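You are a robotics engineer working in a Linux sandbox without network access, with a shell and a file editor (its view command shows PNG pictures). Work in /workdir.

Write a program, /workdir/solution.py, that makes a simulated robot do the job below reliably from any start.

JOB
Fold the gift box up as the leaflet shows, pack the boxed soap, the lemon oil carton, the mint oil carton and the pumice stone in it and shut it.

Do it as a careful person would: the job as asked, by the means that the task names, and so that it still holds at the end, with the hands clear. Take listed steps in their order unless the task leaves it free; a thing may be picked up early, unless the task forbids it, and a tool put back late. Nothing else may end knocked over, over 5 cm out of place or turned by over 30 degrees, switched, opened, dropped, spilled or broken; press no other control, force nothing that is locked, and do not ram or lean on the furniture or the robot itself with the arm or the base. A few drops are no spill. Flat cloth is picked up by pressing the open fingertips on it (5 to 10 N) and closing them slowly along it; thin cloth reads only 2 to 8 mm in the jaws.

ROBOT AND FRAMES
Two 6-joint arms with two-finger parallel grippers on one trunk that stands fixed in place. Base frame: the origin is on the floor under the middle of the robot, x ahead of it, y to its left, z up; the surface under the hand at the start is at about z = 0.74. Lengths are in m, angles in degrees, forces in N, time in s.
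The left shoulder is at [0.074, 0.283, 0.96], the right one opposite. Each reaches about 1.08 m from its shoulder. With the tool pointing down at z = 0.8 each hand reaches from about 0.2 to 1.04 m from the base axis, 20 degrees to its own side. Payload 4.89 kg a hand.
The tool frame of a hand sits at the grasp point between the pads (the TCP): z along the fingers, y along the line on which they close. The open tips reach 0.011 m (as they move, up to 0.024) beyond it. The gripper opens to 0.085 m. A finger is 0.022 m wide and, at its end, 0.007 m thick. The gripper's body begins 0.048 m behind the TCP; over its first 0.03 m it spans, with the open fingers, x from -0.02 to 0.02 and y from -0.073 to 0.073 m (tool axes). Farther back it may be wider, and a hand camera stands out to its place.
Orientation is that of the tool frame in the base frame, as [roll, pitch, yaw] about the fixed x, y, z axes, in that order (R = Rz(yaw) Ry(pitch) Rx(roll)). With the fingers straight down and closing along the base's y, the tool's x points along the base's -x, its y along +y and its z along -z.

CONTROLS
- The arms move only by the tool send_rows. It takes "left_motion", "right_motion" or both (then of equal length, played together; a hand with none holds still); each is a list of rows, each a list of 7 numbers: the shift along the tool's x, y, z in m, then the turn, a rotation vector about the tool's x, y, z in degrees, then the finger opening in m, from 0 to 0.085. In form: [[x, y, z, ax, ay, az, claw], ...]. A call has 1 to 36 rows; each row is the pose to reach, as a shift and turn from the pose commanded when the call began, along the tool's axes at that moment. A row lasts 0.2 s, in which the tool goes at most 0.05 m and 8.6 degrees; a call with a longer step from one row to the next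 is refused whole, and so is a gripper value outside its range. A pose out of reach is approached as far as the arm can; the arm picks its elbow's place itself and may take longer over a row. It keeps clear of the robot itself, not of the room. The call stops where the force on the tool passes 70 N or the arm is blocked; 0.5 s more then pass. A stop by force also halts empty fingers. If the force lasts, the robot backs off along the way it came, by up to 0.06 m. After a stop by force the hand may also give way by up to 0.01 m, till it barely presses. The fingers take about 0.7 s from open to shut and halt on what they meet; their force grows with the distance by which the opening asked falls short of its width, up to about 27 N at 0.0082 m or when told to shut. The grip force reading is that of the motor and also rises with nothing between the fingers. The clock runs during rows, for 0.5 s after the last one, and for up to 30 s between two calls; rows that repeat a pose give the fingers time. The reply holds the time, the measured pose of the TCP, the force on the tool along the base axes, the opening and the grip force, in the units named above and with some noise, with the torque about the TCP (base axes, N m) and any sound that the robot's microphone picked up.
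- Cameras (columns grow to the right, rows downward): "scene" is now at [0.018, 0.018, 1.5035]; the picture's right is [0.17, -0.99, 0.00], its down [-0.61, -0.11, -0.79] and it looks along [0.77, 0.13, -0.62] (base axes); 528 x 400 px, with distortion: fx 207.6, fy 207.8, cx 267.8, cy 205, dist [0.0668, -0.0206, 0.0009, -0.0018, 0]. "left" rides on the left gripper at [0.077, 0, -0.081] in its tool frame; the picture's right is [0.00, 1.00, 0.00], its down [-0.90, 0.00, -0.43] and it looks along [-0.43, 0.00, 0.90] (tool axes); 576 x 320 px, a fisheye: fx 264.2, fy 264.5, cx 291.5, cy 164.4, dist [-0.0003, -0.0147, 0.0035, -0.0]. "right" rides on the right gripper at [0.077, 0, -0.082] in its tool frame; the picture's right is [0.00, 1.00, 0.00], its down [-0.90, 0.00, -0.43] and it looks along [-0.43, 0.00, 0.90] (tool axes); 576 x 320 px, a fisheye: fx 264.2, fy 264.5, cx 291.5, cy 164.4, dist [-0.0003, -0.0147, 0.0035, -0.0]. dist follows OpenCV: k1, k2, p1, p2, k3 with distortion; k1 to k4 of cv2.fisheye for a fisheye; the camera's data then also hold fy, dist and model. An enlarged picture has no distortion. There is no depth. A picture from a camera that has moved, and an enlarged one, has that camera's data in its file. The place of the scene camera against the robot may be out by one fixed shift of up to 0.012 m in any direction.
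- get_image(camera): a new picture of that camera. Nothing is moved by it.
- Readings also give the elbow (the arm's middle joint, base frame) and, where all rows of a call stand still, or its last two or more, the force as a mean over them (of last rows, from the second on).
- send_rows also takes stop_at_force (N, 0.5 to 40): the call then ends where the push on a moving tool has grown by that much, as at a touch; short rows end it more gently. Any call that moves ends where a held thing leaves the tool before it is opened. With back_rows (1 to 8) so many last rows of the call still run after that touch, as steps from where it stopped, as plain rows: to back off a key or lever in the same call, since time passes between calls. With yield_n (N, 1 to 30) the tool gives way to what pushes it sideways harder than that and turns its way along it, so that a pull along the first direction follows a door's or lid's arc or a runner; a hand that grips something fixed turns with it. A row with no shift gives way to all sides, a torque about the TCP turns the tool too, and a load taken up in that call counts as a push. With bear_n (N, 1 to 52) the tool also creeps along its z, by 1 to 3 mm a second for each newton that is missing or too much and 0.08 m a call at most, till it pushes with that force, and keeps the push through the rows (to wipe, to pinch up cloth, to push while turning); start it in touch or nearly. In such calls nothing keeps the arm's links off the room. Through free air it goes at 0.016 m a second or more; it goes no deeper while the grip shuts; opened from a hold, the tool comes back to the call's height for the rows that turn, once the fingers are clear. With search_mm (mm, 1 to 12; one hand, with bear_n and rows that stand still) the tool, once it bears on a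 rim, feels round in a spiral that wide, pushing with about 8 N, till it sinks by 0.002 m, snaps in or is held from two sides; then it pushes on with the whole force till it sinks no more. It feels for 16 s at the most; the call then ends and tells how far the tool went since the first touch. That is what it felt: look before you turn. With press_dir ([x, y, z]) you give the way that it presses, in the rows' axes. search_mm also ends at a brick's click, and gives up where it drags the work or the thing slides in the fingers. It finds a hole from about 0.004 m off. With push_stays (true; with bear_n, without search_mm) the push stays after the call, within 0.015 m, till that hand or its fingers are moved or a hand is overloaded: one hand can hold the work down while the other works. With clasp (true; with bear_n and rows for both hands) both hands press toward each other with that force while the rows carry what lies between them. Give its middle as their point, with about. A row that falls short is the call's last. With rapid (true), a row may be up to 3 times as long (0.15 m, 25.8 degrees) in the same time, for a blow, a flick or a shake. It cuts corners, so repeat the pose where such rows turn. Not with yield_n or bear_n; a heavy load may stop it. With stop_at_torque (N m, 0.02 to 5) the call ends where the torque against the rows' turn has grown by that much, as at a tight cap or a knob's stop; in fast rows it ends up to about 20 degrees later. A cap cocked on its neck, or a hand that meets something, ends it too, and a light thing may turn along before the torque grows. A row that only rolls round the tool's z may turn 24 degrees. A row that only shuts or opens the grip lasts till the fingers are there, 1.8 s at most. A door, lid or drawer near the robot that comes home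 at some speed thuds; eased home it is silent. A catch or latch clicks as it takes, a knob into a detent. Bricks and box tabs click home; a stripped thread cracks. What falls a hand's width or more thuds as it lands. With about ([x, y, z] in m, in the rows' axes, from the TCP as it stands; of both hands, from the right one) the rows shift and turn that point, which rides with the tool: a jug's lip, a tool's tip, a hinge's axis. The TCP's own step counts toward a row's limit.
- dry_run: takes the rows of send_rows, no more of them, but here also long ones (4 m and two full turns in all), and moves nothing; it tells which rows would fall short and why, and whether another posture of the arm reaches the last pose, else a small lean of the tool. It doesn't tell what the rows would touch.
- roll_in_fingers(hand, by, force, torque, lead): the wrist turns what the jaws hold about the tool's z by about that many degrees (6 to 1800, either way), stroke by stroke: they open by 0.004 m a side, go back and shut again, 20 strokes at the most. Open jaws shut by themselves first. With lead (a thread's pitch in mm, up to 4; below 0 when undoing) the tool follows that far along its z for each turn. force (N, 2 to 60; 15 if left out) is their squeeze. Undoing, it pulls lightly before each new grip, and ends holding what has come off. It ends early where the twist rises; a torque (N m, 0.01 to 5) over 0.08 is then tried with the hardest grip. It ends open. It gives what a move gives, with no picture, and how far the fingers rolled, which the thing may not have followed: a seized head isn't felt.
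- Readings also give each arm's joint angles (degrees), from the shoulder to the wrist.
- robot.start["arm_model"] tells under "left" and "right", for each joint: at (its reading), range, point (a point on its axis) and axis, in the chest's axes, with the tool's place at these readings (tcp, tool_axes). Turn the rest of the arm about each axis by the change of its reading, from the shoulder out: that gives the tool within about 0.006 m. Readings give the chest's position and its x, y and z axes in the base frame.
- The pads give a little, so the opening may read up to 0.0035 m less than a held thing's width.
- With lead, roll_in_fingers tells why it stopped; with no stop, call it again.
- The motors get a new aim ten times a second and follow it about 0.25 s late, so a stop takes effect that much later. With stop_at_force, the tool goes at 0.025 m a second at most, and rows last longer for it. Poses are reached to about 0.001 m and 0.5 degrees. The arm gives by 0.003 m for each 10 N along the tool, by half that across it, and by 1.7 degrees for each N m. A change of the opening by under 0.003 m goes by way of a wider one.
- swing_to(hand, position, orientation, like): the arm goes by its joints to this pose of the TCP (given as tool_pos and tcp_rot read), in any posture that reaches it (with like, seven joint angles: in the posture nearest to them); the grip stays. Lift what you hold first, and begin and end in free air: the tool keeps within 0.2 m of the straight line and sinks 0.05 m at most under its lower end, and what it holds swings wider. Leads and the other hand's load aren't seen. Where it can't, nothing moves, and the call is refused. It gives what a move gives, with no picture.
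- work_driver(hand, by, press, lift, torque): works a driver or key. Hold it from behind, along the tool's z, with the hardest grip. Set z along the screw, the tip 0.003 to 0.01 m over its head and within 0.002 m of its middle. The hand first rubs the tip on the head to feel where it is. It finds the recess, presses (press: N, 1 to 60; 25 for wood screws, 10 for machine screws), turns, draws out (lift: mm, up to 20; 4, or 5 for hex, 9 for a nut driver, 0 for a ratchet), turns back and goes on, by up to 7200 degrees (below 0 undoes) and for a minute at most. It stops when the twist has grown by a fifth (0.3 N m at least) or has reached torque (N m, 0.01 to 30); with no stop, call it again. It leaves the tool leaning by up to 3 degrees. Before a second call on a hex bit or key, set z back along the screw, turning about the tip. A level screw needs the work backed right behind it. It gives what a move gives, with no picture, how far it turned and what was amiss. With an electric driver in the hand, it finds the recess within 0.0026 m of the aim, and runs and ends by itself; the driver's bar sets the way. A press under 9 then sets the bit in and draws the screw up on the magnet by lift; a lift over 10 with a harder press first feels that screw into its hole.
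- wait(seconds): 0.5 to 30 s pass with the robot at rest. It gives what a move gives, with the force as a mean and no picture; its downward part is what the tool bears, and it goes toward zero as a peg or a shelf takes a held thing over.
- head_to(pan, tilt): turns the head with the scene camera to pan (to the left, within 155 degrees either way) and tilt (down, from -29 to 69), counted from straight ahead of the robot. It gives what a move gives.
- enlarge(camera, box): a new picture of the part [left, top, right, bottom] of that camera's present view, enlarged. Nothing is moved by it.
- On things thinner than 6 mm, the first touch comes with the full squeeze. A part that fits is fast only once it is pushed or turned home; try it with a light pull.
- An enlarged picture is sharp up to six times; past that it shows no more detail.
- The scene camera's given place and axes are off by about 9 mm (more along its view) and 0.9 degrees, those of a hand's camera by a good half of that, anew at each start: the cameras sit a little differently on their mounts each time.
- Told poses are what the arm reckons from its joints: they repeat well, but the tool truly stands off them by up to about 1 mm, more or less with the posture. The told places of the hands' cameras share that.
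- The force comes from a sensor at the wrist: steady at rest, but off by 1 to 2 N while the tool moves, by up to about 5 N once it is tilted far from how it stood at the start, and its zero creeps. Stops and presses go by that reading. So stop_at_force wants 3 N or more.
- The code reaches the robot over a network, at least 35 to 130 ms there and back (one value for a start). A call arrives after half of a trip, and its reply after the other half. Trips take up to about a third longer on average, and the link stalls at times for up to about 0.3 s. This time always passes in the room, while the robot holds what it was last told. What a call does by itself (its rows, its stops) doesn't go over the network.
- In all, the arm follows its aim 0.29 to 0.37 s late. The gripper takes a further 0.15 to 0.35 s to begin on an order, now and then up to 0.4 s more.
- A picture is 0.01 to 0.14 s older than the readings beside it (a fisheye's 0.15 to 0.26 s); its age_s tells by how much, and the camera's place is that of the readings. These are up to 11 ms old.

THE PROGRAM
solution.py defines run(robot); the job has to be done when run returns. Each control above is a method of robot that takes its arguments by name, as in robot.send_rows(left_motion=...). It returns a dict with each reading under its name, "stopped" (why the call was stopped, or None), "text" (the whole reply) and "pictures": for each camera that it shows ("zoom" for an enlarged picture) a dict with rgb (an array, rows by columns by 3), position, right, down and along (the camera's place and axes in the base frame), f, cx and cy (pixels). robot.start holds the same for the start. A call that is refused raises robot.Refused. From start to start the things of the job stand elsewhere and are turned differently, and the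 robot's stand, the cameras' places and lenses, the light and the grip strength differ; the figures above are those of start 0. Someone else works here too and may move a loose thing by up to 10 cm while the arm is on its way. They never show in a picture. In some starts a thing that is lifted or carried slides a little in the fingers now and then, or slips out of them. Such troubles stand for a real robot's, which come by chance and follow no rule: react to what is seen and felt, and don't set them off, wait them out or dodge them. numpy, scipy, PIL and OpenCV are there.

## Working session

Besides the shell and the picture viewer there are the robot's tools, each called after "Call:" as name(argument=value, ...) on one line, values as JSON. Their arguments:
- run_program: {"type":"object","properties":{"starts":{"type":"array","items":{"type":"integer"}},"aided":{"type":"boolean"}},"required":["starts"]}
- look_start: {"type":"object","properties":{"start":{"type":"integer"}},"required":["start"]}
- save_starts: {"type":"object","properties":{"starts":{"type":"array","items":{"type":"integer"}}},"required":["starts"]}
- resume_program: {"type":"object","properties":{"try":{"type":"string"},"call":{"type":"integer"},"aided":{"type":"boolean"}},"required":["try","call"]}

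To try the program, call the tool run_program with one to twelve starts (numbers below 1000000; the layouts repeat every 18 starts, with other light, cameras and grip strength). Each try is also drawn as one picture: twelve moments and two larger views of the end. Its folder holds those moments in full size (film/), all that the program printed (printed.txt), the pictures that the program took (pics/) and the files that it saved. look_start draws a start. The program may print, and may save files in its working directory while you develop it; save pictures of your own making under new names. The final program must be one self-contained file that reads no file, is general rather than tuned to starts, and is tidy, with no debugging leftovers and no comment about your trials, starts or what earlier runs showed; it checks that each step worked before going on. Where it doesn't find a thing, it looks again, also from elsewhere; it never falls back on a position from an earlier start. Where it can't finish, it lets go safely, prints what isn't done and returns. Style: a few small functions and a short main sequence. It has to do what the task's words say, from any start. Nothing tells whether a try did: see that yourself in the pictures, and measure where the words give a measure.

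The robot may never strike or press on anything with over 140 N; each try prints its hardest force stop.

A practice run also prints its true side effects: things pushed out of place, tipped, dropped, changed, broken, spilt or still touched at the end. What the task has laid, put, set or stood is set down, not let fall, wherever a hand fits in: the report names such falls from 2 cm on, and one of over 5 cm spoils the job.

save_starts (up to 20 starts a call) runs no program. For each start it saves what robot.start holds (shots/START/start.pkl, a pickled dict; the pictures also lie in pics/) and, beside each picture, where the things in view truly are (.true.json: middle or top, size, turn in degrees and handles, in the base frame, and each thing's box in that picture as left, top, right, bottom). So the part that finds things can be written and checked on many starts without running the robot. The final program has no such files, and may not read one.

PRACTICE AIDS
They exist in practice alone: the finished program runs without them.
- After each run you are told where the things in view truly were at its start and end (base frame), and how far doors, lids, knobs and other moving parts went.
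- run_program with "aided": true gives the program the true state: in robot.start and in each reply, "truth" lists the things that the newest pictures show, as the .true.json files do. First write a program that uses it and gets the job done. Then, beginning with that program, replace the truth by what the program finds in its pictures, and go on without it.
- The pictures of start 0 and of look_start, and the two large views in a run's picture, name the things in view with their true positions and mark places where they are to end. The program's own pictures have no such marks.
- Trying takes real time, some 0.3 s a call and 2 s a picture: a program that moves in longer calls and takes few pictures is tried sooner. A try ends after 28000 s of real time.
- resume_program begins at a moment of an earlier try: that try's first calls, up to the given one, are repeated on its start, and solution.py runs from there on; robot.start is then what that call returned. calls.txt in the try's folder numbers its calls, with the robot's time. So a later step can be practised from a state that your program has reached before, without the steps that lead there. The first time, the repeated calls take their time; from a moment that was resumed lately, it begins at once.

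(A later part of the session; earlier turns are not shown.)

```bash
cd /workdir && cat src/a_geometry.py src/b_paths.py
```

```text
"""Fold a flat mailer box, pack four goods in it and shut it, with two arms.

Lengths are in mm, angles in degrees.  The world frame is the robot's base frame
with z counted from the table top.  The box frame lies in the middle of the box's
floor, with x along the front wall and y toward the lid.
"""
import itertools
import re
from collections import namedtuple
from contextlib import suppress
from functools import cached_property, partial

import cv2
import numpy as np
from scipy import ndimage
from scipy.signal import correlate
from scipy.spatial import cKDTree
from scipy.spatial.transform import Rotation

HANDS = ("left", "right")
SIDES = {"left": -1, "right": 1}
TABLE = 740.0
CARD = 2.7
X, Y, Z = np.eye(3)


class Trouble(Exception):
    """A step did not go as planned."""


# ---------------------------------------------------------------- geometry

# A hand's pose: the middle between its finger tips, its axes and its opening.
Pose = namedtuple("Pose", "tip axes width")


def cos(angle):
    return np.cos(np.radians(angle))


def sin(angle):
    return np.sin(np.radians(angle))


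def bearing(vector):
    return np.degrees(np.arctan2(vector[1], vector[0]))


def wrap(angle, period=360):
    return (angle + period / 2) % period - period / 2


def heading(angle):
    return np.array([cos(angle), sin(angle), 0.0])


def unit(vectors):
    return vectors / np.linalg.norm(vectors, axis=-1, keepdims=True)


def turn(axis, angle):
    return cv2.Rodrigues(np.radians(np.asarray(axis, float) * angle))[0]


def down(yaw, lean=0.0, toward=None):
    """Axes of a hand that points down with its x along yaw and then leans over."""
    toward = yaw if toward is None else toward
    return turn(heading(toward + 90), lean) @ turn(Z, yaw) @ np.diag([1.0, -1.0, -1.0])


def pose(tip, axes, width=0.0):
    return Pose(np.array(tip, float), axes, width)


def edge_pose(point, axes, width, edge):
    """The pose that puts `edge` (tool axes, from between the tips) on `point`."""
    return pose(np.asarray(point, float) - axes @ np.asarray(edge, float), axes, width)


def backed(at, distance):
    return at._replace(tip=at.tip - at.axes[:, 2] * distance)


def raised(at, height):
    return at._replace(tip=at.tip + Z * height)


def opened(at, width):
    return at._replace(width=width)


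def flipped(at):
    """The same grip with the fingers swapped."""
    return at._replace(axes=at.axes * [-1, -1, 1])


def tip_length(width):
    """How far the finger tips reach beyond the TCP."""
    return np.interp(width, [20, 40, 60, 85], [24.2, 22.6, 19.1, 11.2])


class Frame:
    """A rigid placement; called on points, a pose or a frame, it carries them along."""

    def __init__(self, origin=(0, 0, 0), axes=np.eye(3)):
        self.origin, self.axes = np.array(origin, float), axes

    def __call__(self, thing):
        if isinstance(thing, Pose):
            return Pose(self(thing.tip), self.axes @ thing.axes, thing.width)
        if isinstance(thing, Frame):
            return Frame(self(thing.origin), self.axes @ thing.axes)
        return np.asarray(thing, float) @ self.axes.T + self.origin

    def inverse(self):
        return Frame(-self.origin @ self.axes, self.axes.T)


def on_table(x, y, yaw):
    return Frame((x, y, 0), turn(Z, yaw))


def place_of(frame):
    return np.array([*frame.origin[:2], bearing(frame.axes[:, 0])])


# ---------------------------------------------------------------- the box

Panel = namedtuple("Panel", "parent hinge outward outline")


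def mirrored(half):
    return half + [(-x, y) for x, y in half[::-1]]


def cut_pattern():
    """The panels of the flat blank, each after the one it is hinged to."""
    panels = {
        "floor": Panel(None, (0, 0), 0, mirrored([(91.5, -71.6), (91.5, 71.6)])),
        "front": Panel("floor", (0, -71.6), -90, mirrored([(91.5, -71.6), (91.5, -114.6)])),
        "rim": Panel("front", (0, -114.6), -90, mirrored([(89, -114.6), (89, -121.2)])),
        "inner": Panel("rim", (0, -121.2), -90, mirrored(
            [(87.5, -121.2), (85.5, -163.5), (68, -163.5), (66, -166.5), (35, -166.5), (33, -163.5)])),
        "back": Panel("floor", (0, 71.6), 90, mirrored([(91.5, 71.6), (91.5, 114.5)])),
        "lid": Panel("back", (0, 114.5), 90, mirrored([(87, 114.5), (87, 247.5)])),
        "flap": Panel("lid", (0, 247.5), 90, mirrored([(82, 247.5), (70, 282)])),
    }
    for side, s in SIDES.items():
        for name, parent, hinge, outward, outline in (
            ("side", "floor", (91.5, 0), 90 - 90 * s,
             [(91.5, -68.2), (134.8, -68.2), (134.8, 68.2), (91.5, 68.2)]),
            ("front ear", f"{side} side", (113, -68.2), -90,
             [(93.5, -68.2), (93.5, -124.5), (125, -124.5), (133.3, -106), (133.3, -68.2)]),
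            ("back ear", f"{side} side", (113, 68.2), 90,
             [(93.5, 68.2), (93.5, 117), (124, 117), (133.3, 99), (133.3, 68.2)]),
            ("wing", "lid", (87, 191), 90 - 90 * s,
             [(87, 119), (97, 122), (110, 135), (122, 157), (122, 226), (87, 240)]),
        ):
            panels[f"{side} {name}"] = Panel(parent, (s * hinge[0], hinge[1]), outward,
                                             [(s * x, y) for x, y in outline])
    return panels


PANELS = cut_pattern()
FLAT = dict.fromkeys(PANELS, 0.0)


def fold(angles):
    """For each panel, the frame that takes it from the flat blank to these crease angles."""
    frames = {None: Frame()}
    for name, panel in PANELS.items():
        hinge = np.array([*panel.hinge, CARD / 2])
        axes = turn(heading(panel.outward - 90), angles[name])
        frames[name] = frames[panel.parent](Frame(hinge - axes @ hinge, axes))
    return frames


def beads(corners, spacing):
    """Points along a closed outline, no farther apart than `spacing`."""
    corners = np.array(corners, float)
    return np.vstack([np.linspace(a, b, int(np.linalg.norm(b - a) / spacing) + 1, endpoint=False)
                      for a, b in zip(corners, np.roll(corners, -1, axis=0))])


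def dots(outline):
    """Points all over a panel."""
    border = beads([(x, y, CARD / 2) for x, y in outline], 20)
    middle = border.mean(0)
    return np.vstack([border, (middle + 0.65 * (border - middle))[::2], (middle + 0.3 * (border - middle))[::4]])


DOTS = {name: dots(panel.outline) for name, panel in PANELS.items()}


def card_points(angles):
    """Points on all panels, in the box frame."""
    frames = fold(angles)
    return np.vstack([frames[name](points) for name, points in DOTS.items()])


# ---------------------------------------------------------------- the goods

BOARD = 9.0
Good = namedtuple("Good", "size rounding slot")
GOODS = {
    "boxed soap": Good((72, 46, 26), 2, (-37, -19)),
    "lemon oil carton": Good((68, 30, 30), 2, (-41, 34)),
    "mint oil carton": Good((68, 30, 30), 2, (41, 34)),
    "pumice stone": Good((58, 38, 23), 15, (43, -19)),
}


def block_points(size):
    """Points on the sides of a block that stands on its frame's origin."""
    rim = beads(mirrored([(size[0] / 2, -size[1] / 2), (size[0] / 2, size[1] / 2)]), 10)
    return np.array([(x, y, z) for x, y in rim for z in (size[2] / 2, size[2])])


# ---------------------------------------------------------------- the arms

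SHOULDER = {"left": np.array([60.0, 420.0, 960 - TABLE]), "right": np.array([60.0, -420.0, 960 - TABLE])}
UPPER_ARM, FOREARM, WRIST_SIDE, WRIST_LINK, HAND_LENGTH = 425.0, 392.0, 134.0, 100.0, 242.0
NEAREST_WRIST = 280.0

# Balls that cover a hand and its wrist: x, y, z from the TCP and the radius.
HAND_BALLS = np.array([
    [0, 0, -44, 26], [0, 42, -48, 25], [0, -42, -48, 25], [0, 0, -90, 40], [0, 0, -135, 43],
    [0, 0, -185, 48], [80, 0, -78, 25], [52, 0, -85, 15], [-38, 0, -76, 26], [0, 0, -242, 62]], float)
BALL_RADII = np.r_[[11, 11, 15, 15], HAND_BALLS[:, 3], [62] * 7, [80] * 3]

Posture = namedtuple("Posture", "slack roll balls")


def wrist_axes(hand, wrist, along):
    """For a wrist point and a tool direction: the arm's sideways axis and its last link."""
    offset = (wrist - SHOULDER[hand]) * [1, 1, 0]
    distance = np.maximum(np.linalg.norm(offset, axis=-1), WRIST_SIDE + 1)
    pan = np.arctan2(offset[..., 1], offset[..., 0]) - SIDES[hand] * np.arcsin(WRIST_SIDE / distance)
    across = np.stack([-np.sin(pan), np.cos(pan), 0 * pan], axis=-1)
    return across, unit(np.cross(along, across))


def posture(hand, at):
    """Spare reach, the last joint's angle and the covering balls for one pose or a stack of them."""
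    width = np.asarray(at.width, float)[..., None]
    x, y, z = (at.axes[..., i] for i in range(3))
    tcp = at.tip - z * tip_length(width)
    wrist = tcp - z * HAND_LENGTH
    across, link = wrist_axes(hand, wrist, z)
    joint = wrist - link * WRIST_LINK
    span = joint - across * SIDES[hand] * WRIST_SIDE - SHOULDER[hand]
    length = np.linalg.norm(span, axis=-1, keepdims=True)
    ahead = (length ** 2 + UPPER_ARM ** 2 - FOREARM ** 2) / (2 * length)
    elbow = unit(span) * ahead + np.cross(unit(span), across) * np.sqrt(np.maximum(UPPER_ARM ** 2 - ahead ** 2, 0))
    balls = [at.tip + y * s * (width / 2 + out) - z * back for out, back in ((2, 11), (8, 30)) for s in (-1, 1)]
    balls += [tcp + at.axes @ ball[:3] for ball in HAND_BALLS]
    balls += [joint - link * 15, wrist - link * 50, joint - across * SIDES[hand] * 67]
    balls += [SHOULDER[hand] + span + (elbow - span) * part for part in (0, 0.25, 0.5, 0.75)]
    balls += [SHOULDER[hand] + elbow + across * SIDES[hand] * 10]
    balls += [SHOULDER[hand] + elbow * part + across * SIDES[hand] * 138 for part in (1, 0.7)]
    roll = np.degrees(np.arctan2(np.sum(np.cross(x, link) * z, axis=-1), -np.sum(x * link, axis=-1)))
    cramped = np.linalg.norm((wrist - SHOULDER[hand])[..., :2], axis=-1) - NEAREST_WRIST
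    return Posture(np.minimum(UPPER_ARM + FOREARM - length[..., 0], cramped), roll, np.stack(balls, axis=-2))


def rolled_to(hand, tip, along, roll, width):
    """The pose with this tool direction and this angle of the last joint."""
    link = wrist_axes(hand, tip - along * (tip_length(width) + HAND_LENGTH), along)[1]
    x = turn(along, roll) @ -link
    return pose(tip, np.column_stack([x, np.cross(along, x), along]), width)


def stack(poses):
    return Pose(*(np.array(column) for column in zip(*poses)))


def pick(poses, index):
    return Pose(*(column[index] for column in poses))


def carried(frame, poses):
    """A stack of poses, carried along by a frame."""
    return Pose(frame(poses.tip), frame.axes @ poses.axes, poses.width)


# ---------------------------------------------------------------- hand paths, in the box frame

LIFT_WIDTH = 40.0
FINGER_HALF = 11.0
SKEW = 4.0
LID_PRESS = pose((0, -62, 46), down(-90))


def panel_frame(name):
    """On the panel's crease, with x toward its free edge."""
    panel = PANELS[name]
    return on_table(*panel.hinge, panel.outward)


def corner_at(x, z, side, roll=0.0, yaw=0.0, lean=0.0, height=0.0):
    """Open fingers before a panel's free edge, with the inner corner of one of them at x, z."""
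    axes = turn(Y, lean) @ turn(Z, yaw) @ turn(X, roll) @ down(0)
    return edge_pose((x, 26 * side, z), axes, LIFT_WIDTH, (-FINGER_HALF, -26 * side, -height))


def lift_path(length, edge, level):
    """One finger presses on the edge and drags it up; then the other, still low, gets under it."""
    def pressing(rise):
        return edge - 4 - length + np.sqrt(length ** 2 - rise ** 2)
    path = [corner_at(edge - 3.5, level, 1, yaw=SKEW)] * 2
    path += [corner_at(pressing(rise), level + rise, 1, 1.1 * rise, SKEW) for rise in (2.5, 5, 7.5, 10)]
    return path + [corner_at(pressing(10) + back, level + 10, 1, 11, yaw)
                   for yaw, back in ((2, 0), (0, 0), (-2, 1), (-SKEW, 3))]


def carry_path(length, edge, level):
    """The lifted edge rides on the second finger while the hand squares up and leans out."""
    first, last = (16, 60) if length < 60 else (8, 40)
    path = []
    for part in np.linspace(0, 1, 11):
        angle = first + part * (last - first)
        radius = length - 3.5 + part * (2.2 if length < 60 else -5.5)
        skew = min(1, 2.2 * (1 - part))
        path.append(corner_at(edge - length + radius * cos(angle), level + radius * sin(angle), -1,
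                              11 * skew, -SKEW * skew, min(25, 4 + 44 * part), 9))
    return path


def push_pose(length, angle, shift=0.0):
    """Both finger tips on the outer face of a panel that stands at this angle."""
    radius = min(length - 9, 80)
    return corner_at(shift + radius * cos(angle) + CARD / 2 * sin(angle),
                     CARD / 2 + radius * sin(angle) - CARD / 2 * cos(angle), -1, lean=25)


def ear_pose(s, t, x, y, z, lean=0.0, width=0.0):
    """At the ear on side s and end t, with the inner finger's pad at x."""
    return pose((s * (x + width / 2), t * y, z), down(-90, lean, 90 - 90 * s), width)


def ear_sweep(s, t, angle):
    """The inner finger bends the ear to this angle; the outer one backs the side wall."""
    x = 90 - 34 * sin(angle)
    return ear_pose(s, t, x, 80.5 + 34 * cos(angle), 15, 0, np.interp(angle, [110, 135], [104, 96]) - x)


def ear_paths(s, t):
    """The way down beside an ear, the push that turns it in, the overbending and the way out."""
    approach = [ear_pose(s, t, 128, 108, 75, 20), ear_pose(s, t, 125, 108, 12, 20)]
    push = [ear_pose(s, t, *at) for at in ((100, 108, 12, 20), (82, 108, 12, 20), (66, 100, 12, 12), (60, 90, 14))]
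    bend = [ear_pose(s, t, 56, 89, 15, 0, 48)] * 3 + [ear_sweep(s, t, angle) for angle in range(90, 151, 6)]
    leave = [ear_sweep(s, t, angle) for angle in (138, 126, 114, 102, 90, 80)] + [ear_pose(s, t, 56, 90, 75, 0, 48)]
    return approach, push, bend, leave


def roll_pose(y, z, lean, width, edge=0.0):
    """Fingers across the front wall, with a tip edge of the inner one at y, z."""
    return edge_pose((0, y, z), down(0, lean, -90), width, (0, -width / 2 - edge, 0))


def roll_paths():
    """The way in behind the slanting front wall, the wall up and over, and the inner wall down."""
    rise = [roll_pose(-73.1 - 80 * cos(angle), 1.4 + 80 * sin(angle), 30, 40, 7)
            for angle in (28, 35, 45, 55, 65, 75, 85, 92)]
    over = [roll_pose(-71.6 + np.interp(angle, [45, 80], [2, -2]) + 39 * sin(angle) - 1.4 * cos(angle),
                      44.4 + 39 * cos(angle) + 1.4 * sin(angle), np.interp(angle, [15, 80], [30, 10]), 40, 7)
            for angle in (15, 30, 45, 60, 70, 80)]
    lower = [roll_pose(*at) for at in ((-39, 44, 8, 41), (-37, 38, 4, 41), (-36, 32, 0, 41), (-37, 26, 0, 37),
                                       (-39, 20, 0, 34), (-42, 15, 0, 31), (-46, 11, 0, 27), (-50, 10, 0, 24))]
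    return [roll_pose(-168, 85, 30, 40, 7), roll_pose(-165, 38, 30, 40, 7)], rise, over, lower


def uncurl_paths():
    """For a front wall that has sprung back half rolled: the fingers straddle it and set it upright."""
    def outer_at(y, z, lean=30, width=61):
        return edge_pose((0, y, z), down(0, lean, -90), width, (0, width / 2, 0))
    rise = [outer_at(-73.5 - 30 * cos(angle), 30 * sin(angle)) for angle in (45, 60, 75, 90)]
    return [outer_at(-135, 80), outer_at(-112, 18)], rise, [outer_at(-73.5, 33, 22, 48), outer_at(-73.5, 37, 12, 41)]


def lid_frames(back, lid, flap=0.0):
    frames = fold({**FLAT, "back": back, "lid": lid, "flap": flap})
    return frames["lid"], frames["flap"]


def wing_grip(s, back, width=0.0):
    """Pinching a lid wing while the back wall stands at this angle."""
    return lid_frames(back, 0)[0](pose((88.5 * s, 194.5, 15.4), down(90, 45), width))


def lid_push(back, lid, distance, lean, width=70.0):
    """The upper of two open fingers on the lid's outer face, this far from its crease."""
    point = lid_frames(back, lid)[0]((0, 114.5 + distance, 0))
    return edge_pose(point, down(180, lean, 90), width, (0, -width / 2, 0))


def lid_straddle(lid, width, backing=(0, 72.0, 36.0)):
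    """One finger on the lid and the other behind the back wall."""
    frame = lid_frames(90, lid)[0]
    offset, along = backing - frame((0, 114.5, 0)), frame.axes[:, 1]
    distance = offset @ along + np.sqrt(width ** 2 - offset @ offset + (offset @ along) ** 2)
    span = along * distance - offset
    return lid_push(90, lid, distance, np.degrees(np.arctan2(span[2], -span[1])), width)


def front_push(point, lean):
    """Shut fingers that lean out over the front, with their leading edge on a point."""
    return edge_pose(point, down(-90, lean), 0, (-FINGER_HALF, 0, 0))


def flap_push(lid, flap, radius, gap=0.0):
    return front_push(lid_frames(90, lid, flap)[1]((0, 247.5 + radius, -gap)), 18)


def lid_paths():
    """The way in under the resting lid, and the push that takes it over the box."""
    behind = pose((0, 300, 70), down(180, 60, 90), 70)
    over = [lid_push(*at) for at in ((36, 0, 120, 60), (50, 0, 115, 60), (70, 3, 110, 58),
                                     (88, 6, 100, 55), (90, 15, 75, 52), (90, 25, 62, 50))]
    return [raised(behind, 50), behind], over + [lid_straddle(lid, 70) for lid in (40, 50, 58, 62)]
```

```bash
cd /workdir && cat src/c_plan.py src/d_motion.py
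```

```text
# ---------------------------------------------------------------- planning

# One step of the job.  `leads` and `helpers` list the ways the two hands can do it, each as a
# stack of key poses; `support` are the points of the box that have to rest on the table.
Step = namedtuple("Step", "name action check result leads helpers support hands")
Choice = namedtuple("Choice", "margin hand lead helper")
NO_CHOICE = Choice(-np.inf, None, None, None)
AMPLE = 30.0


def other(hand):
    return HANDS[1 - HANDS.index(hand)]


def both_ways(keys):
    """A path as it is and with the fingers swapped."""
    return [stack(keys), stack([flipped(at) for at in keys])]


def gaps(balls, points):
    """How far each ball is from the nearest of the points in a tree."""
    return points.query(balls, distance_upper_bound=160)[0] - BALL_RADII[:balls.shape[-2]]


def gap_between(balls, others):
    """The least gap from one hand's balls, in all their poses, to each set of the other's."""
    first, second = balls.reshape(-1, 3), others.reshape(-1, 3)
    apart = np.sqrt(np.maximum(np.sum(second ** 2, 1)[:, None] + np.sum(first ** 2, 1) - 2 * second @ first.T, 0))
    apart = (apart - np.resize(BALL_RADII, len(first))).min(1) - np.resize(BALL_RADII, len(second))
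    return apart.reshape(len(others), -1).min(1)


def holds(spots, shapes):
    """Poses in which a hand can press on one of the spots, clear of the card in all these shapes."""
    poses = [edge_pose(spot, down(toward, lean), 0, (FINGER_HALF, 0, 0))
             for lean in (28, 14, 42) for spot in spots for toward in range(0, 360, 30)]
    poses = stack([way for at in poses for way in (at, flipped(at))])
    card = np.vstack([card_points(shape) for shape in shapes])
    clear = gaps(posture("left", poses).balls[:, :14], cKDTree(card[card[:, 2] > spots[0][2] + 5])).min(1) > 2
    return pick(poses, (clear, None))


def difference(start, end):
    """From one place of the box to another, turning the short way."""
    change = np.array(end - start, float)
    change[..., 2] = wrap(change[..., 2])
    return change


def effort(start, end):
    return np.linalg.norm(difference(start, end) / [100, 100, 30], axis=-1)


class Room:
    """The table's near edge and what stands on the table."""

    def __init__(self, normal, offset, obstacles):
        self.normal, self.offset = np.array([*normal, 0.0]), offset
        self.obstacles, self.tall = cKDTree(obstacles), obstacles[obstacles[:, 2] > 50]
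        self.ground = cKDTree(obstacles[obstacles[:, 2] == 0, :2])

    def depth(self, points):
        """How far points lie behind the table's edge."""
        return points @ self.normal - self.offset

    def freedom(self, hand, poses, obstacles=None):
        """For paths of key poses: the least margin to the arm's limits and the room, and the balls."""
        slack, roll, balls = posture(hand, poses)
        margin = np.minimum(slack - 12, 2 * (171 - abs(roll))).min(-1)
        margin[np.ptp(roll, axis=-1) > 150] = -np.inf
        margin[(balls[..., 4:, 2] - BALL_RADII[4:]).min((-1, -2)) < 2] = -np.inf
        open_ways = margin > 0
        if open_ways.any():
            apart = gaps(balls[open_ways], self.obstacles if obstacles is None else obstacles)
            margin[open_ways] = np.minimum(margin[open_ways], apart.min((-1, -2)))
        return np.minimum(margin, AMPLE), balls

    def choose(self, step, box):
        """The hands and the variants that do a step with most to spare."""
        best, footing = NO_CHOICE, self.depth(box(step.support)).min() + 20
        for hand in step.hands if footing > 0 else ():
            margins, balls = self.freedom(hand, carried(box, step.leads))
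            margins = np.minimum(margins, footing)
            if margins.max() <= max(best.margin, 0):
                continue
            if step.helpers is None:
                best = Choice(margins.max(), hand, margins.argmax(), None)
                continue
            spare, helper_balls = self.freedom(other(hand), carried(box, step.helpers))
            for lead in np.flatnonzero(margins > 0):
                ways = np.flatnonzero(spare > max(best.margin, 0))
                if margins[lead] > best.margin and len(ways):
                    apart = gap_between(balls[lead], helper_balls[ways])
                    total = np.minimum(np.minimum(spare[ways], apart), margins[lead])
                    if total.max() > best.margin:
                        best = Choice(total.max(), hand, lead, ways[total.argmax()])
        return best

    def places(self, outline):
        """Places and turns for the box, all over the free near part of the table."""
        along = np.cross(Z, self.normal)
        spots = [self.normal * (self.offset + depth) + along * shift
                 for depth in range(80, 260, 20) for shift in range(-500, 501, 25)]
        places = np.array([(*spot[:2], yaw) for spot in spots for yaw in range(-180, 180, 15)
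                           if all(np.hypot(*(spot - SHOULDER[hand])[:2]) < 1120 for hand in HANDS)])
        return places[self.elbow_room(places, outline) > 20]

    def elbow_room(self, places, outline):
        """For each place of the box, the gap from its outline to the things on the table."""
        places = np.atleast_2d(places)
        c, s = cos(places[:, 2:]), sin(places[:, 2:])
        x, y = outline[:, 0], outline[:, 1]
        points = np.stack([places[:, :1] + c * x - s * y, places[:, 1:2] + s * x + c * y], axis=-1)
        return self.ground.query(points, distance_upper_bound=80)[0].min(1)

    def margins(self, steps, place, needed):
        """The margins of as many steps in a row as can be done at a place."""
        margins = (self.choose(step, on_table(*place)).margin for step in steps)
        return list(itertools.takewhile(lambda margin: margin >= needed, margins))

    def work_place(self, steps, outline, now):
        """The place where most steps in a row can be done, and their margins there."""
        places = self.places(outline)
        best = (0, -np.inf, None, [])
        for place in places[np.argsort(effort(now, places))]:
            needed = best[1] + effort(now, place)
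            if not best[0] or self.margins(steps[best[0]:][:1], place, 10) or (
                    needed < AMPLE and self.margins(steps[best[0] - 1:][:1], place, needed)):
                margins = self.margins(steps, place, 10)
                score = (len(margins), min(margins, default=-np.inf) - effort(now, place))
                if score > best[:2]:
                    best = (*score, place, margins)
        if not best[0]:
            raise Trouble("there is no place within reach for it")
        return best[2:]

    def slide_toward(self, outline, now, goal):
        """The end of the first leg of a way along which the box can slide to the goal."""
        needed = min(15, self.elbow_room(now, outline)[0] - 2)
        places = self.places(outline)
        places = places[effort(now, places) > 0.3]
        for via in [goal, *places[np.argsort(effort(now, places) + effort(places, goal))]]:
            way = [start + part * difference(start, end) for start, end in ((now, via), (via, goal))
                   for part in np.linspace(0, 1, 12)]
            if self.elbow_room(way, outline).min() >= needed:
                return via
        raise Trouble("there is no room to slide the box")


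# ---------------------------------------------------------------- moving the arms

NOTCH = 3.4


def between(start, end, part):
    twist = Rotation.from_matrix(start.axes.T @ end.axes).as_rotvec()
    return Pose(start.tip + part * (end.tip - start.tip), start.axes @ Rotation.from_rotvec(part * twist).as_matrix(),
                start.width + part * (end.width - start.width))


def tcp(at):
    return at.tip - at.axes[:, 2] * tip_length(at.width)


def rows_needed(start, end, stride):
    shift = max(np.linalg.norm(end.tip - start.tip), np.linalg.norm(tcp(end) - tcp(start)))
    twist = np.degrees(Rotation.from_matrix(start.axes.T @ end.axes).magnitude())
    return max(1, int(np.ceil(max(shift / stride, twist / min(8, 2 * stride)) - 1e-6)))


def row(start, end):
    """One row for the robot.  The opening goes in notches, since the gripper makes a detour for a finer step."""
    twist = Rotation.from_matrix(start.axes.T @ end.axes).as_rotvec(degrees=True)
    shift = (tcp(end) - tcp(start)) @ start.axes / 1000
    return [float(value) for value in (*shift, *twist, np.clip(round(end.width / NOTCH) * NOTCH, 0, 85) / 1000)]


class Arms:
    """Sends paths to the robot and keeps track of the poses it has been told."""

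    def __init__(self, robot):
        self.robot, self.reply, self.heard = robot, robot.start, ""
        self.things = cKDTree([(0, 0, -TABLE)])
        self.told = {hand: pose(Z, None, min(85, self.width(hand))) for hand in HANDS}
        self.told = {hand: self.measured(hand) for hand in HANDS}

    def width(self, hand):
        return 1000 * self.reply[f"{hand}_width"]

    def holds(self, hand):
        return self.width(hand) > self.told[hand].width + NOTCH * 0.6

    def force(self, hand):
        return np.array(self.reply.get(f"{hand}_mean force") or self.reply[f"{hand}_ft_force"])

    def measured(self, hand):
        axes = Rotation.from_euler("xyz", self.reply[f"{hand}_tcp_rot"], degrees=True).as_matrix()
        width = self.told[hand].width
        return pose(1000 * np.array(self.reply[f"{hand}_tool_pos"]) - Z * TABLE + axes[:, 2] * tip_length(width),
                    axes, width)

    def lag(self, hand):
        return np.linalg.norm(self.measured(hand).tip - self.told[hand].tip)

    def wait(self, seconds):
        self.reply = self.robot.wait(seconds=seconds)

    def move(self, paths, stride, carrying=False, **options):
        """Plays equally long paths, at most `stride` mm a row.  Tells whether a touch ended them."""
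        rows, last = {hand: [] for hand in paths}, dict(self.told)
        for ends in zip(*paths.values()):
            count = max(rows_needed(last[hand], end, stride) for hand, end in zip(paths, ends))
            for hand, end in zip(paths, ends):
                rows[hand] += [between(last[hand], end, part / count) for part in range(1, count + 1)]
                last[hand] = end
        while all(rows.values()):
            sent = {hand: rest[:36] for hand, rest in rows.items()}
            self.reply = self.robot.send_rows(**options, **{
                f"{hand}_motion": [row(self.told[hand], at) for at in part] for hand, part in sent.items()})
            self.heard += str(self.reply.get("heard") or "")
            self.told.update({hand: part[-1] for hand, part in sent.items()})
            stopped = self.reply["stopped"]
            if stopped:
                return self.after_stop(stopped, rows, stride, carrying, options)
            if "out of reach" in self.reply["text"] and max(map(self.lag, paths)) > 8:
                self.told = {hand: self.measured(hand) for hand in HANDS}
                raise Trouble("a pose was out of reach")
            rows = {hand: rest[36:] for hand, rest in rows.items()}
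        return False

    def after_stop(self, stopped, rows, stride, carrying, options):
        """Card that slides off the fingers also stops a call; then the rest of it is played."""
        done = re.search(r"row (\d+)", stopped)
        done = int(done.group(1)) if done else 1
        for hand, rest in rows.items():
            self.told[hand] = rest[min(done, len(rest)) - 1]
        self.told = {hand: self.measured(hand) for hand in HANDS}
        if "as was asked" in stopped:
            return True
        if carrying or "left the tool" not in stopped:
            raise Trouble(stopped)
        return self.move({hand: rest[min(done, len(rest) - 1):] for hand, rest in rows.items()}, stride, **options)

    def press(self, hand, direction, newtons, path, stride=20, **options):
        """Pushes with a set force all along a path."""
        self.move({hand: path}, stride, bear_n=newtons,
                  press_dir=[float(value) for value in direction @ self.told[hand].axes], **options)
        self.told[hand] = self.measured(hand)

    def settle(self, hand):
        """In free air, where a hand follows its orders, takes out what pressing has added to them."""
        self.told[hand] = between(self.told[hand], self.measured(hand), 0.9 if self.lag(hand) > 1.5 else 0.3)

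    def balls(self, hand):
        return posture(hand, self.told[hand]).balls

    def travel(self, hand, end, carrying=False):
        """Draws a hand back from among the things, then goes round them and the other arm."""
        start = backed(self.told[hand], 75) if self.told[hand].tip[2] < 60 else self.told[hand]
        path = free_way(hand, start, end, self.things, self.balls(other(hand)), 35 if carrying else 18)
        self.move({hand: [between(self.told[hand], start, 0.3), start] + path}, 45, carrying)
        self.settle(hand)


class Hand:
    """One arm, commanded in some frame.  In the odd ways of a step its fingers are swapped."""

    def __init__(self, arms, name, frame, way=0):
        self.arms, self.name, self.frame, self.way, self.flip = arms, name, frame, way, way % 2

    def within(self, frame):
        return Hand(self.arms, self.name, self.frame(frame), self.way)

    def world(self, path):
        return [self.frame(flipped(at) if self.flip else at) for at in path]

    def local(self, at):
        return self.frame.inverse()(flipped(at) if self.flip else at)

    def where(self):
        return self.local(self.arms.measured(self.name))

    def force(self):
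        return self.arms.force(self.name) @ self.frame.axes

    def go(self, path, stride, **options):
        return self.arms.move({self.name: self.world(path)}, stride, **options)

    def fly(self, path, stride=20, **options):
        """A move that ends in free air."""
        self.go(path, stride, **options)
        self.arms.settle(self.name)

    def travel(self, at, **options):
        self.arms.travel(self.name, *self.world([at]), **options)

    def touch(self, at, stride, newtons=3):
        """Goes toward a pose and tells whether something stopped it."""
        return self.go([at], stride, stop_at_force=newtons)

    def press(self, direction, newtons, seconds, **options):
        still = [self.arms.told[self.name]] * round(5 * seconds)
        self.arms.press(self.name, self.frame.axes @ direction, newtons, still, **options)

    def grip(self, width):
        """Sets the opening, with the TCP kept still, and returns what it then reads."""
        at = self.arms.told[self.name]
        at = pose(tcp(at) + at.axes[:, 2] * tip_length(width), at.axes, width)
        self.arms.move({self.name: [at] * 5}, 20)
        return self.arms.width(self.name)


def sweep(hand, stops):
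    """Poses from stop to stop, with the last joint turning evenly and so within its range."""
    path = []
    for start, end in zip(stops, stops[1:]):
        rolls = posture(hand, stack([start, end])).roll
        tilt = np.degrees(np.linalg.norm(end.axes[:, 2] - start.axes[:, 2]))
        count = int(max(np.linalg.norm(end.tip - start.tip) / 36, (np.ptp(rolls) + tilt) / 7)) + 1
        for part in np.arange(1, count + 1) / count:
            def mix(first, second):
                return first + part * (second - first)
            path.append(rolled_to(hand, mix(start.tip, end.tip), unit(mix(start.axes[:, 2], end.axes[:, 2])),
                                  mix(*rolls), mix(start.width, end.width)))
    return path


def free_way(hand, start, end, things, other_balls, wanted):
    """A path through the air that keeps clear of the things, the table and the other arm."""
    def clearance(poses):
        slack, _, balls = posture(hand, poses)
        return np.min([slack + 5, gaps(balls, things).min(1), gap_between(other_balls, balls),
                       (balls[..., 2] - BALL_RADII).min(1)], axis=0)

    at_ends = clearance(stack([start, end]))
    random, tried = np.random.default_rng(0), []
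    for attempt in range(200):
        stops = [start, end]
        if attempt:
            homeward = unit((SHOULDER[hand] - end.tip) * [1, 1, 0])
            spread = min(20 + 3 * attempt, 130)
            detours = [random.normal(0, spread, 3) * [1, 1, 0.5] + (Z + homeward / 2) * spread for _ in stops]
            stops[1:1] = [at._replace(tip=at.tip + detour) for at, detour in zip(stops, detours)]
        path = sweep(hand, stops)
        poses = stack(path)
        from_ends = np.linalg.norm(poses.tip[:, None] - [start.tip, end.tip], axis=-1)
        needed = np.minimum(wanted, (at_ends - 3 + 0.15 * from_ends).min(1))
        tried.append(((clearance(poses) - needed).min(), path))
        if tried[-1][0] >= 0:
            break
    spare, path = max(tried, key=lambda option: option[0])
    if spare < -10:
        raise Trouble(f"there is no free way for the {hand} hand")
    return path
```

```bash
cd /workdir && cat src/e_actions.py src/f_steps.py
```

```text
# ---------------------------------------------------------------- folding

def pin(job, hand, at, newtons):
    """Presses the box to the table until this hand is moved again."""
    hand.travel(backed(raised(at, 6), 75))
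    job.confirm()
    if hand.touch(raised(at, 6), 8, 5):
        raise Trouble("the hand met something on its way down")
    hand.press(-Z, newtons, 1, push_stays=True)


def lift_edge(hand, length):
    """Feels for the table and a flat panel's free edge, and lifts the edge.  Returns where it was."""
    start = corner_at(length + 8, 0, 1, yaw=SKEW)
    hand.travel(raised(start, 75))
    hand.fly([raised(start, 7)])
    level = hand.where().tip[2] + 0.7 if hand.touch(raised(start, -3), 3) else -0.5
    hand.go([raised(start, level)], 5)
    if not hand.touch(corner_at(length - 8, level, 1, yaw=SKEW), 1.5):
        raise Trouble("the edge of a panel was not felt")
    edge = length + 8 + hand.where().tip[0] - start.tip[0]
    hand.go(lift_path(length, edge, level), 20)
    hand.go(carry_path(length, edge, level), 20)
    return edge


def crease(name, length, top, newtons, job, hand, _):
    """Bends a panel up to the angle `top`; pressing it there for a while makes the crease keep."""
    hand, shift = hand.within(panel_frame(name)), 0.0
    first = 62 if length < 60 else 44
    if job.shape[name] < 25:
        shift = lift_edge(hand, length) - length
    else:
        first = min(first, job.shape[name] - 10)
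        behind = corner_at(length + 15, 12, -1, lean=25)
        hand.travel(raised(behind, 65))
        hand.fly([behind])
    hand.go([push_pose(length, angle, shift) for angle in (*np.arange(first, top, 8), top)], 12)
    if newtons:
        hand.press(np.array([-sin(top), 0, cos(top)]), newtons, 5)
    leave = [push_pose(length, angle, shift) for angle in (135, 120, 105, 90, 75, 60) if angle <= top]
    hand.fly(leave + [raised(push_pose(length + 12, 55), 45)])


def fold_ear(s, t, job, hand, _):
    approach, push, bend, leave = ear_paths(s, t)
    hand.travel(approach[0])
    hand.fly(approach[1:])
    hand.go(push, 6)
    hand.go(bend, 5)
    job.arms.wait(4)
    hand.fly(leave, 10)


def pinch_walls(hand):
    """Squeezes the inner wall to the front wall, lifting so that its tabs clear the floor."""
    for y, z in [(-63, 11), (-64.5, 14), (-66, 17), (-67, 20), (-68, 23)] * 3:
        hand.go([pose((0, y, z), down(0))] * 4, 4)
        if hand.arms.width(hand.name) < 11:
            break
    hand.go([pose((0, -68, 12), down(0))] * 4, 4)
    return hand.arms.width(hand.name) < 11


def roll_in(job, hand, _):
    """Rolls the inner wall over the ears and presses its tabs home."""
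    approach, rise, over, lower = roll_paths()
    if job.shape["rim"] > 20:
        approach, rise, over = uncurl_paths()
    hand.travel(approach[0])
    hand.fly(approach[1:])
    hand.go(rise, 8)
    hand.go(over + [at for at in lower for _ in range(2)], 4)
    pinched = pinch_walls(hand)
    hand.grip(30)
    if not pinched:
        hand.fly(uncurl_paths()[2][::-1] + uncurl_paths()[1][::-1], 8)
        raise Trouble("the inner wall stuck")
    over_rim = pose((0, -68, 52), down(0))
    hand.fly([opened(raised(over_rim, 15), 30)] + [raised(over_rim, 15)] * 4 + [over_rim])
    hand.press(-Z, 20, 3)
    hand.fly([raised(over_rim, 50)])


def raise_back(job, hand, _):
    """Swings the back wall up by one of the lid's wings."""
    s = (-1, 1)[hand.way // 2]
    hand.travel(backed(wing_grip(s, 0, 30), 60))
    hand.fly([wing_grip(s, 0, 30)])
    if hand.grip(0) < 0.8:
        hand.grip(30)
        raise Trouble("the lid's wing was missed")
    hand.go([wing_grip(s, back) for back in range(5, 91, 5)], 20)
    job.arms.wait(4)
    hand.go([wing_grip(s, back) for back in range(85, 54, -5)], 20)
    hand.grip(30)
    hand.fly([backed(wing_grip(s, 55, 30), 60)])


def shut(job, back_hand, front_hand):
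    """One hand folds the lid over while the other stops the box and then tucks the flap in."""
    approach, over = lid_paths()
    stop = front_push((0, -74, 38), 35)
    aside = front_push((0, -100, 38), 35)
    front_hand.travel(raised(aside, 55))
    back_hand.travel(approach[0])
    job.confirm()
    front_hand.fly([aside, stop])
    back_hand.fly(approach[1:])
    back_hand.go(over, 8)
    front_hand.fly([aside, pose((0, -120, 125), down(-90, 18))])
    back_hand, front_hand = (hand.within(on_table(0, -7, 0)) for hand in (back_hand, front_hand))
    back_hand.go([lid_straddle(62, 70)], 2)
    front_hand.fly([flap_push(60, 35, 29, 20)])
    front_hand.go([flap_push(*at) for at in ((60, 45, 29), (60, 60, 27), (60, 75, 25), (61, 90, 23), (62, 108, 21))], 3)
    for lid, radius, width in ((66, 21, 67), (71, 21, 64), (76, 20, 61), (80, 16, 61)):
        job.arms.move({front_hand.name: front_hand.world([flap_push(lid, 108, radius)] * 2),
                       back_hand.name: back_hand.world([lid_straddle(lid + 1, width)] * 2)}, 3)
    back_hand.go([lid_straddle(84, 61)], 3)
    front_hand.fly([pose((0, -100, 70), down(-90, 18))])
    back_hand.go([lid_straddle(lid, 61) for lid in (86, 90)], 3)
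    front_hand.fly([pose((0, -100, 85), down(-90, 18)), raised(LID_PRESS, 40)])
    front_hand.touch(raised(LID_PRESS, 2), 5, 6)
    front_hand.press(-Z, 10, 4)
    front_hand.fly([raised(LID_PRESS, 60)])
    back_hand.fly([pose((0, 80, 120), lid_straddle(90, 61).axes, 70)], 10)


# ---------------------------------------------------------------- packing

def grips(name):
    """The ways to hold one of the goods, in its frame: across it or by its ends, upright or leaning."""
    length, width, height = GOODS[name].size
    return [pose((0, 0, height - 13), down(yaw + spin, lean, yaw), across)
            for yaw, across in ((0, width), (180, width), (90, length), (270, length))
            for lean in (0, 15, 30) for spin in (0, 180)]


def slot_frames(name):
    return [Frame((*GOODS[name].slot, CARD), turn(Z, yaw)) for yaw in (0, 180)]


def ajar(grip):
    return opened(grip, min(85, grip.width + 26))


def picks(job, name, hand):
    """The grips in which a hand can take one of the goods, each with its margin."""
    others = cKDTree(np.vstack([job.room.tall, job.box(card_points(job.shape)), job.goods_points(but=name)]))
    paths = carried(job.goods[name], stack([stack([ajar(at), raised(ajar(at), 70)]) for at in grips(name)]))
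    margins = job.room.freedom(hand, paths, others)[0]
    return [(margin, at) for margin, at in zip(margins, grips(name)) if margin > 0]


def plan_carry(job, name, hand):
    """The grip and the way round in the slot that leave most to spare."""
    options = []
    for (spare, grip), slot in itertools.product(picks(job, name, hand), slot_frames(name)):
        path = stack([job.box(slot(raised(grip, height))) for height in (0, 70)])
        margin = min(spare, job.room.freedom(hand, stack([path]))[0][0])
        if margin > 0:
            crosswise = grip.width == GOODS[name].size[1]
            options.append((margin + 20 * crosswise - 10 * grip.axes[2, 2], grip, slot))
    if not options:
        raise Trouble(f"the {name} cannot be reached")
    return max(options, key=lambda option: option[0])[1:]


def take(job, name, arm):
    """Grips one of the goods, looking at it again from close by.  Returns the grip and the slot."""
    for _ in range(4):
        grip, slot = plan_carry(job, name, arm)
        expected = job.goods[name]
        job.arms.travel(arm, expected(raised(ajar(grip), 70)))
        if not job.find_good(name, job.eyes.view(arm), 150):
            job.stand_back(arm)
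            job.search_goods([name])
        elif effort(place_of(expected), place_of(job.goods[name])) < 0.4:
            break
    else:
        raise Trouble(f"the {name} is not where it was seen")
    hand = Hand(job.arms, arm, job.goods[name])
    hand.fly([raised(ajar(grip), 65), raised(ajar(grip), 24)])
    if hand.touch(ajar(grip), 6, 6):
        raise Trouble(f"the fingers met something beside the {name}")
    if abs(hand.grip(grip.width - 12) - grip.width) > 6:
        hand.grip(ajar(grip).width)
        raise Trouble(f"the {name} was not gripped squarely")
    return grip, slot


def set_down(hand, holding):
    """Lowers what is held till it stands.  Lets go and tells so only if that is at the expected height."""
    hand.fly([raised(holding, 60)], carrying=True)
    hand.touch(raised(holding, -6), 6, 5)
    standing = hand.where().tip[2] < holding.tip[2] + 12
    if standing:
        hand.grip(hand.arms.width(hand.name) + 8)
    hand.fly([raised(hand.where(), 80)], 12)
    return standing


def pack(name, job, hand, _):
    """Carries one of the goods to its slot and sets it down by touch; failing that, puts it back."""
    grip, slot = take(job, name, hand.name)
    hand = Hand(job.arms, hand.name, job.goods[name])
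    holding = hand.local(job.arms.told[hand.name])
    try:
        hand.fly([raised(holding, 60)], 15, carrying=True)
        for _ in range(3):
            hand.frame = job.box(slot)
            hand.travel(raised(holding, 66), carrying=True)
            if job.glance():
                break
        hand.frame = job.box(slot)
        if job.arms.width(hand.name) < grip.width - 6:
            raise Trouble(f"the {name} slipped out of the fingers")
        if not set_down(hand, holding):
            raise Trouble(f"the {name} does not go down into its place")
        job.goods[name] = hand.frame
    except Trouble:
        job.arms.wait(1)
        if job.arms.holds(hand.name):
            hand.frame = job.goods[name]
            hand.travel(raised(holding, 66))
            set_down(hand, holding)
        raise


# ---------------------------------------------------------------- sliding the box

def handles(shape):
    """Poses that pinch a side wall, or, while both lie flat, press on one with open fingers."""
    standing = [s for side, s in SIDES.items() if shape[f"{side} side"] > 60]
    if not standing:
        return [pose((112 * s, 0, CARD + 11 * sin(lean)), down(toward + spin, lean, toward), 82)
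                for lean in (0, 15, 30) for s in SIDES.values() for toward in (0, 180) for spin in (0, 180)]
    poses = [pose((92.5 * s, 0, 33 - lean / 8), down(toward + spin, lean, toward), 0)
             for lean in (0, 15, 30, 45) for s in standing for toward in (90, 270) for spin in (0, 180)]
    clear = gaps(posture("left", stack(poses)).balls[:, 4:14], cKDTree(card_points(shape))).min(1) > 2
    return list(itertools.compress(poses, clear))


def plan_slide(job, goal):
    """The hand and the handle that take the box farthest toward the goal, and its frames on the way."""
    now, ways = place_of(job.box), handles(job.shape)
    change = difference(now, goal)
    if ways[0].width:
        change /= max(1, np.hypot(*change[:2]) / 120, abs(change[2]) / 45)
    for part in (1, 0.7, 0.45, 0.25):
        count = int(part * max(np.hypot(*change[:2]) / 10, abs(change[2]) / 3)) + 2
        frames = [on_table(*now + share * change) for share in np.linspace(0, part, count)]
        paths = stack([stack([frame(at) for frame in frames]) for at in ways])
        supported = job.room.depth(paths.tip).min(1) > (50 if ways[0].width else -20)
        margin, hand, way = max((margin * supported[way], hand, -way) for hand in HANDS
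                                for way, margin in enumerate(job.room.freedom(hand, paths)[0].clip(0)))
        if margin > 4:
            return hand, ways[-way], frames
    raise Trouble("no hand can slide the box there")


def slide(job, goal):
    name, handle, frames = plan_slide(job, goal)
    hand = Hand(job.arms, name, job.box)
    if handle.width:
        pin(job, hand, handle, 10)
        path = [frame(hand.where()) for frame in frames]
        job.arms.press(name, -Z, 10, path, 5)
    else:
        hand.travel(backed(opened(handle, 24), 65))
        job.confirm()
        hand.fly([opened(handle, 24)], 12)
        hand.grip(0)
        job.arms.move({name: [frame(handle) for frame in frames]}, 12)
        hand.grip(24)
    job.box = frames[-1]
    job.stand_back(name)


# ---------------------------------------------------------------- the steps of the job

FLOOR_SPOTS = [(x, y, CARD) for x in (0, -35, 35) for y in (0, 32, -25)]
LID_SPOTS = [(x, y, CARD) for x, y in ((0, 180), (-30, 180), (30, 180), (0, 205), (0, 155))]
RIM_SPOTS = [(x, -68, 46) for x in (0, -50, 50)]
FLOOR_SUPPORT = np.array([(x, y, 0) for x in (-80, 80) for y in (-66, 66)], float)
LID_SUPPORT = np.vstack([FLOOR_SUPPORT, [(-80, 235, 0), (80, 235, 0)]])


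def stands(name, least, job):
    return job.shape[name] >= least


def is_shut(job):
    return job.shape["back"] + job.shape["lid"] > 176.5


def is_packed(name, job):
    """Whether one of the goods has been set down in its slot and shows inside the box's walls."""
    if np.linalg.norm(job.box.inverse()(job.goods[name].origin)[:2] - GOODS[name].slot) > 15:
        return False
    for view in job.views:
        rgb, clear, points = view.plan_view(job.box.origin + Z * (CARD + GOODS[name].size[2]), 130, 1.5)
        inside = (abs(job.box.inverse()(points)[..., :2]) < [84, 60]).all(-1)
        if np.sum(is_good(rgb, name) & clear & inside) > 150:
            return True
    return False


def list_steps(job):
    """The steps, in the leaflet's order."""
    steps, shape = [], dict(FLAT)

    def add(name, action, check, result, leads, spots=None, passing=(), support=FLOOR_SUPPORT, helpers=None, hands=HANDS):
        shapes = [dict(shape), {**shape, **dict(passing)}, {**shape, **result}]
        shape.update(result)
        steps.append(Step(name, action, check, result, stack(leads), holds(spots, shapes) if spots else helpers, support, hands))

    def add_crease(name, length, top, newtons, rest, least, spots=FLOOR_SPOTS, support=FLOOR_SUPPORT):
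        start = corner_at(length + 8, 0, 1, yaw=SKEW)
        keys = [raised(start, 75), start, push_pose(length, 60), push_pose(length, top)]
        add(f"fold the {name}", partial(crease, name, length, top, newtons), partial(stands, name, least), {name: rest},
            both_ways([panel_frame(name)(at) for at in keys]), spots, {name: top}, support)

    for side in HANDS:
        add_crease(f"{side} side", 43.3, 143, 11, 83, 72)
    for (s, side), (t, end) in itertools.product(((1, "right"), (-1, "left")), ((-1, "front"), (1, "back"))):
        approach, push, bend, _ = ear_paths(s, t)
        name = f"{side} {end} ear"
        add(f"fold the {name}", partial(fold_ear, s, t), partial(stands, name, 65), {name: 86},
            both_ways([*approach, push[-1], bend[3], bend[-1]]), FLOOR_SPOTS, {name: 150})
    add_crease("front", 92, 92, 0, 45, 30)
    approach, rise, over, lower = roll_paths()
    add("roll the inner wall in", roll_in, partial(stands, "front", 80),
        {"front": 89, "rim": 86, "inner": 93, "left side": 89, "right side": 89},
        both_ways([approach[0], rise[-1], over[-1], lower[2], lower[-1]]), FLOOR_SPOTS, {"front": 90, "rim": 80})
    for side in HANDS:
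        add_crease(f"{side} wing", 35, 140, 8, 84, 72, LID_SPOTS, LID_SUPPORT)
    add_crease("flap", 34.5, 105, 0, 50, 35, LID_SPOTS, LID_SUPPORT)
    swings = [[backed(wing_grip(s, 0, 30), 60)] + [wing_grip(s, back) for back in (0, 30, 60, 90)] for s in (-1, 1)]
    add("raise the back wall", raise_back, partial(stands, "back", 28), {"back": 39},
        both_ways(swings[0]) + both_ways(swings[1]), RIM_SPOTS, {"back": 90})
    for name in GOODS:
        hand = min(HANDS, key=lambda hand: np.linalg.norm(job.goods[name].origin - SHOULDER[hand]))
        leads = [stack([slot(raised(grip, height)) for height in (0, 70)])
                 for grip in [at for _, at in picks(job, name, hand)] or grips(name) for slot in slot_frames(name)]
        add(f"pack the {name}", partial(pack, name), partial(is_packed, name), {}, leads, hands=[hand])
    approach, over = lid_paths()
    add("shut the box", shut, is_shut, {"back": 88, "lid": 92, "flap": 86},
        both_ways([*approach, over[2], over[5], lid_straddle(90, 61)]),
        helpers=stack(both_ways([front_push((0, -74, 38), 35), flap_push(60, 35, 29, 20), flap_push(80, 108, 16), LID_PRESS])))
    return steps
```

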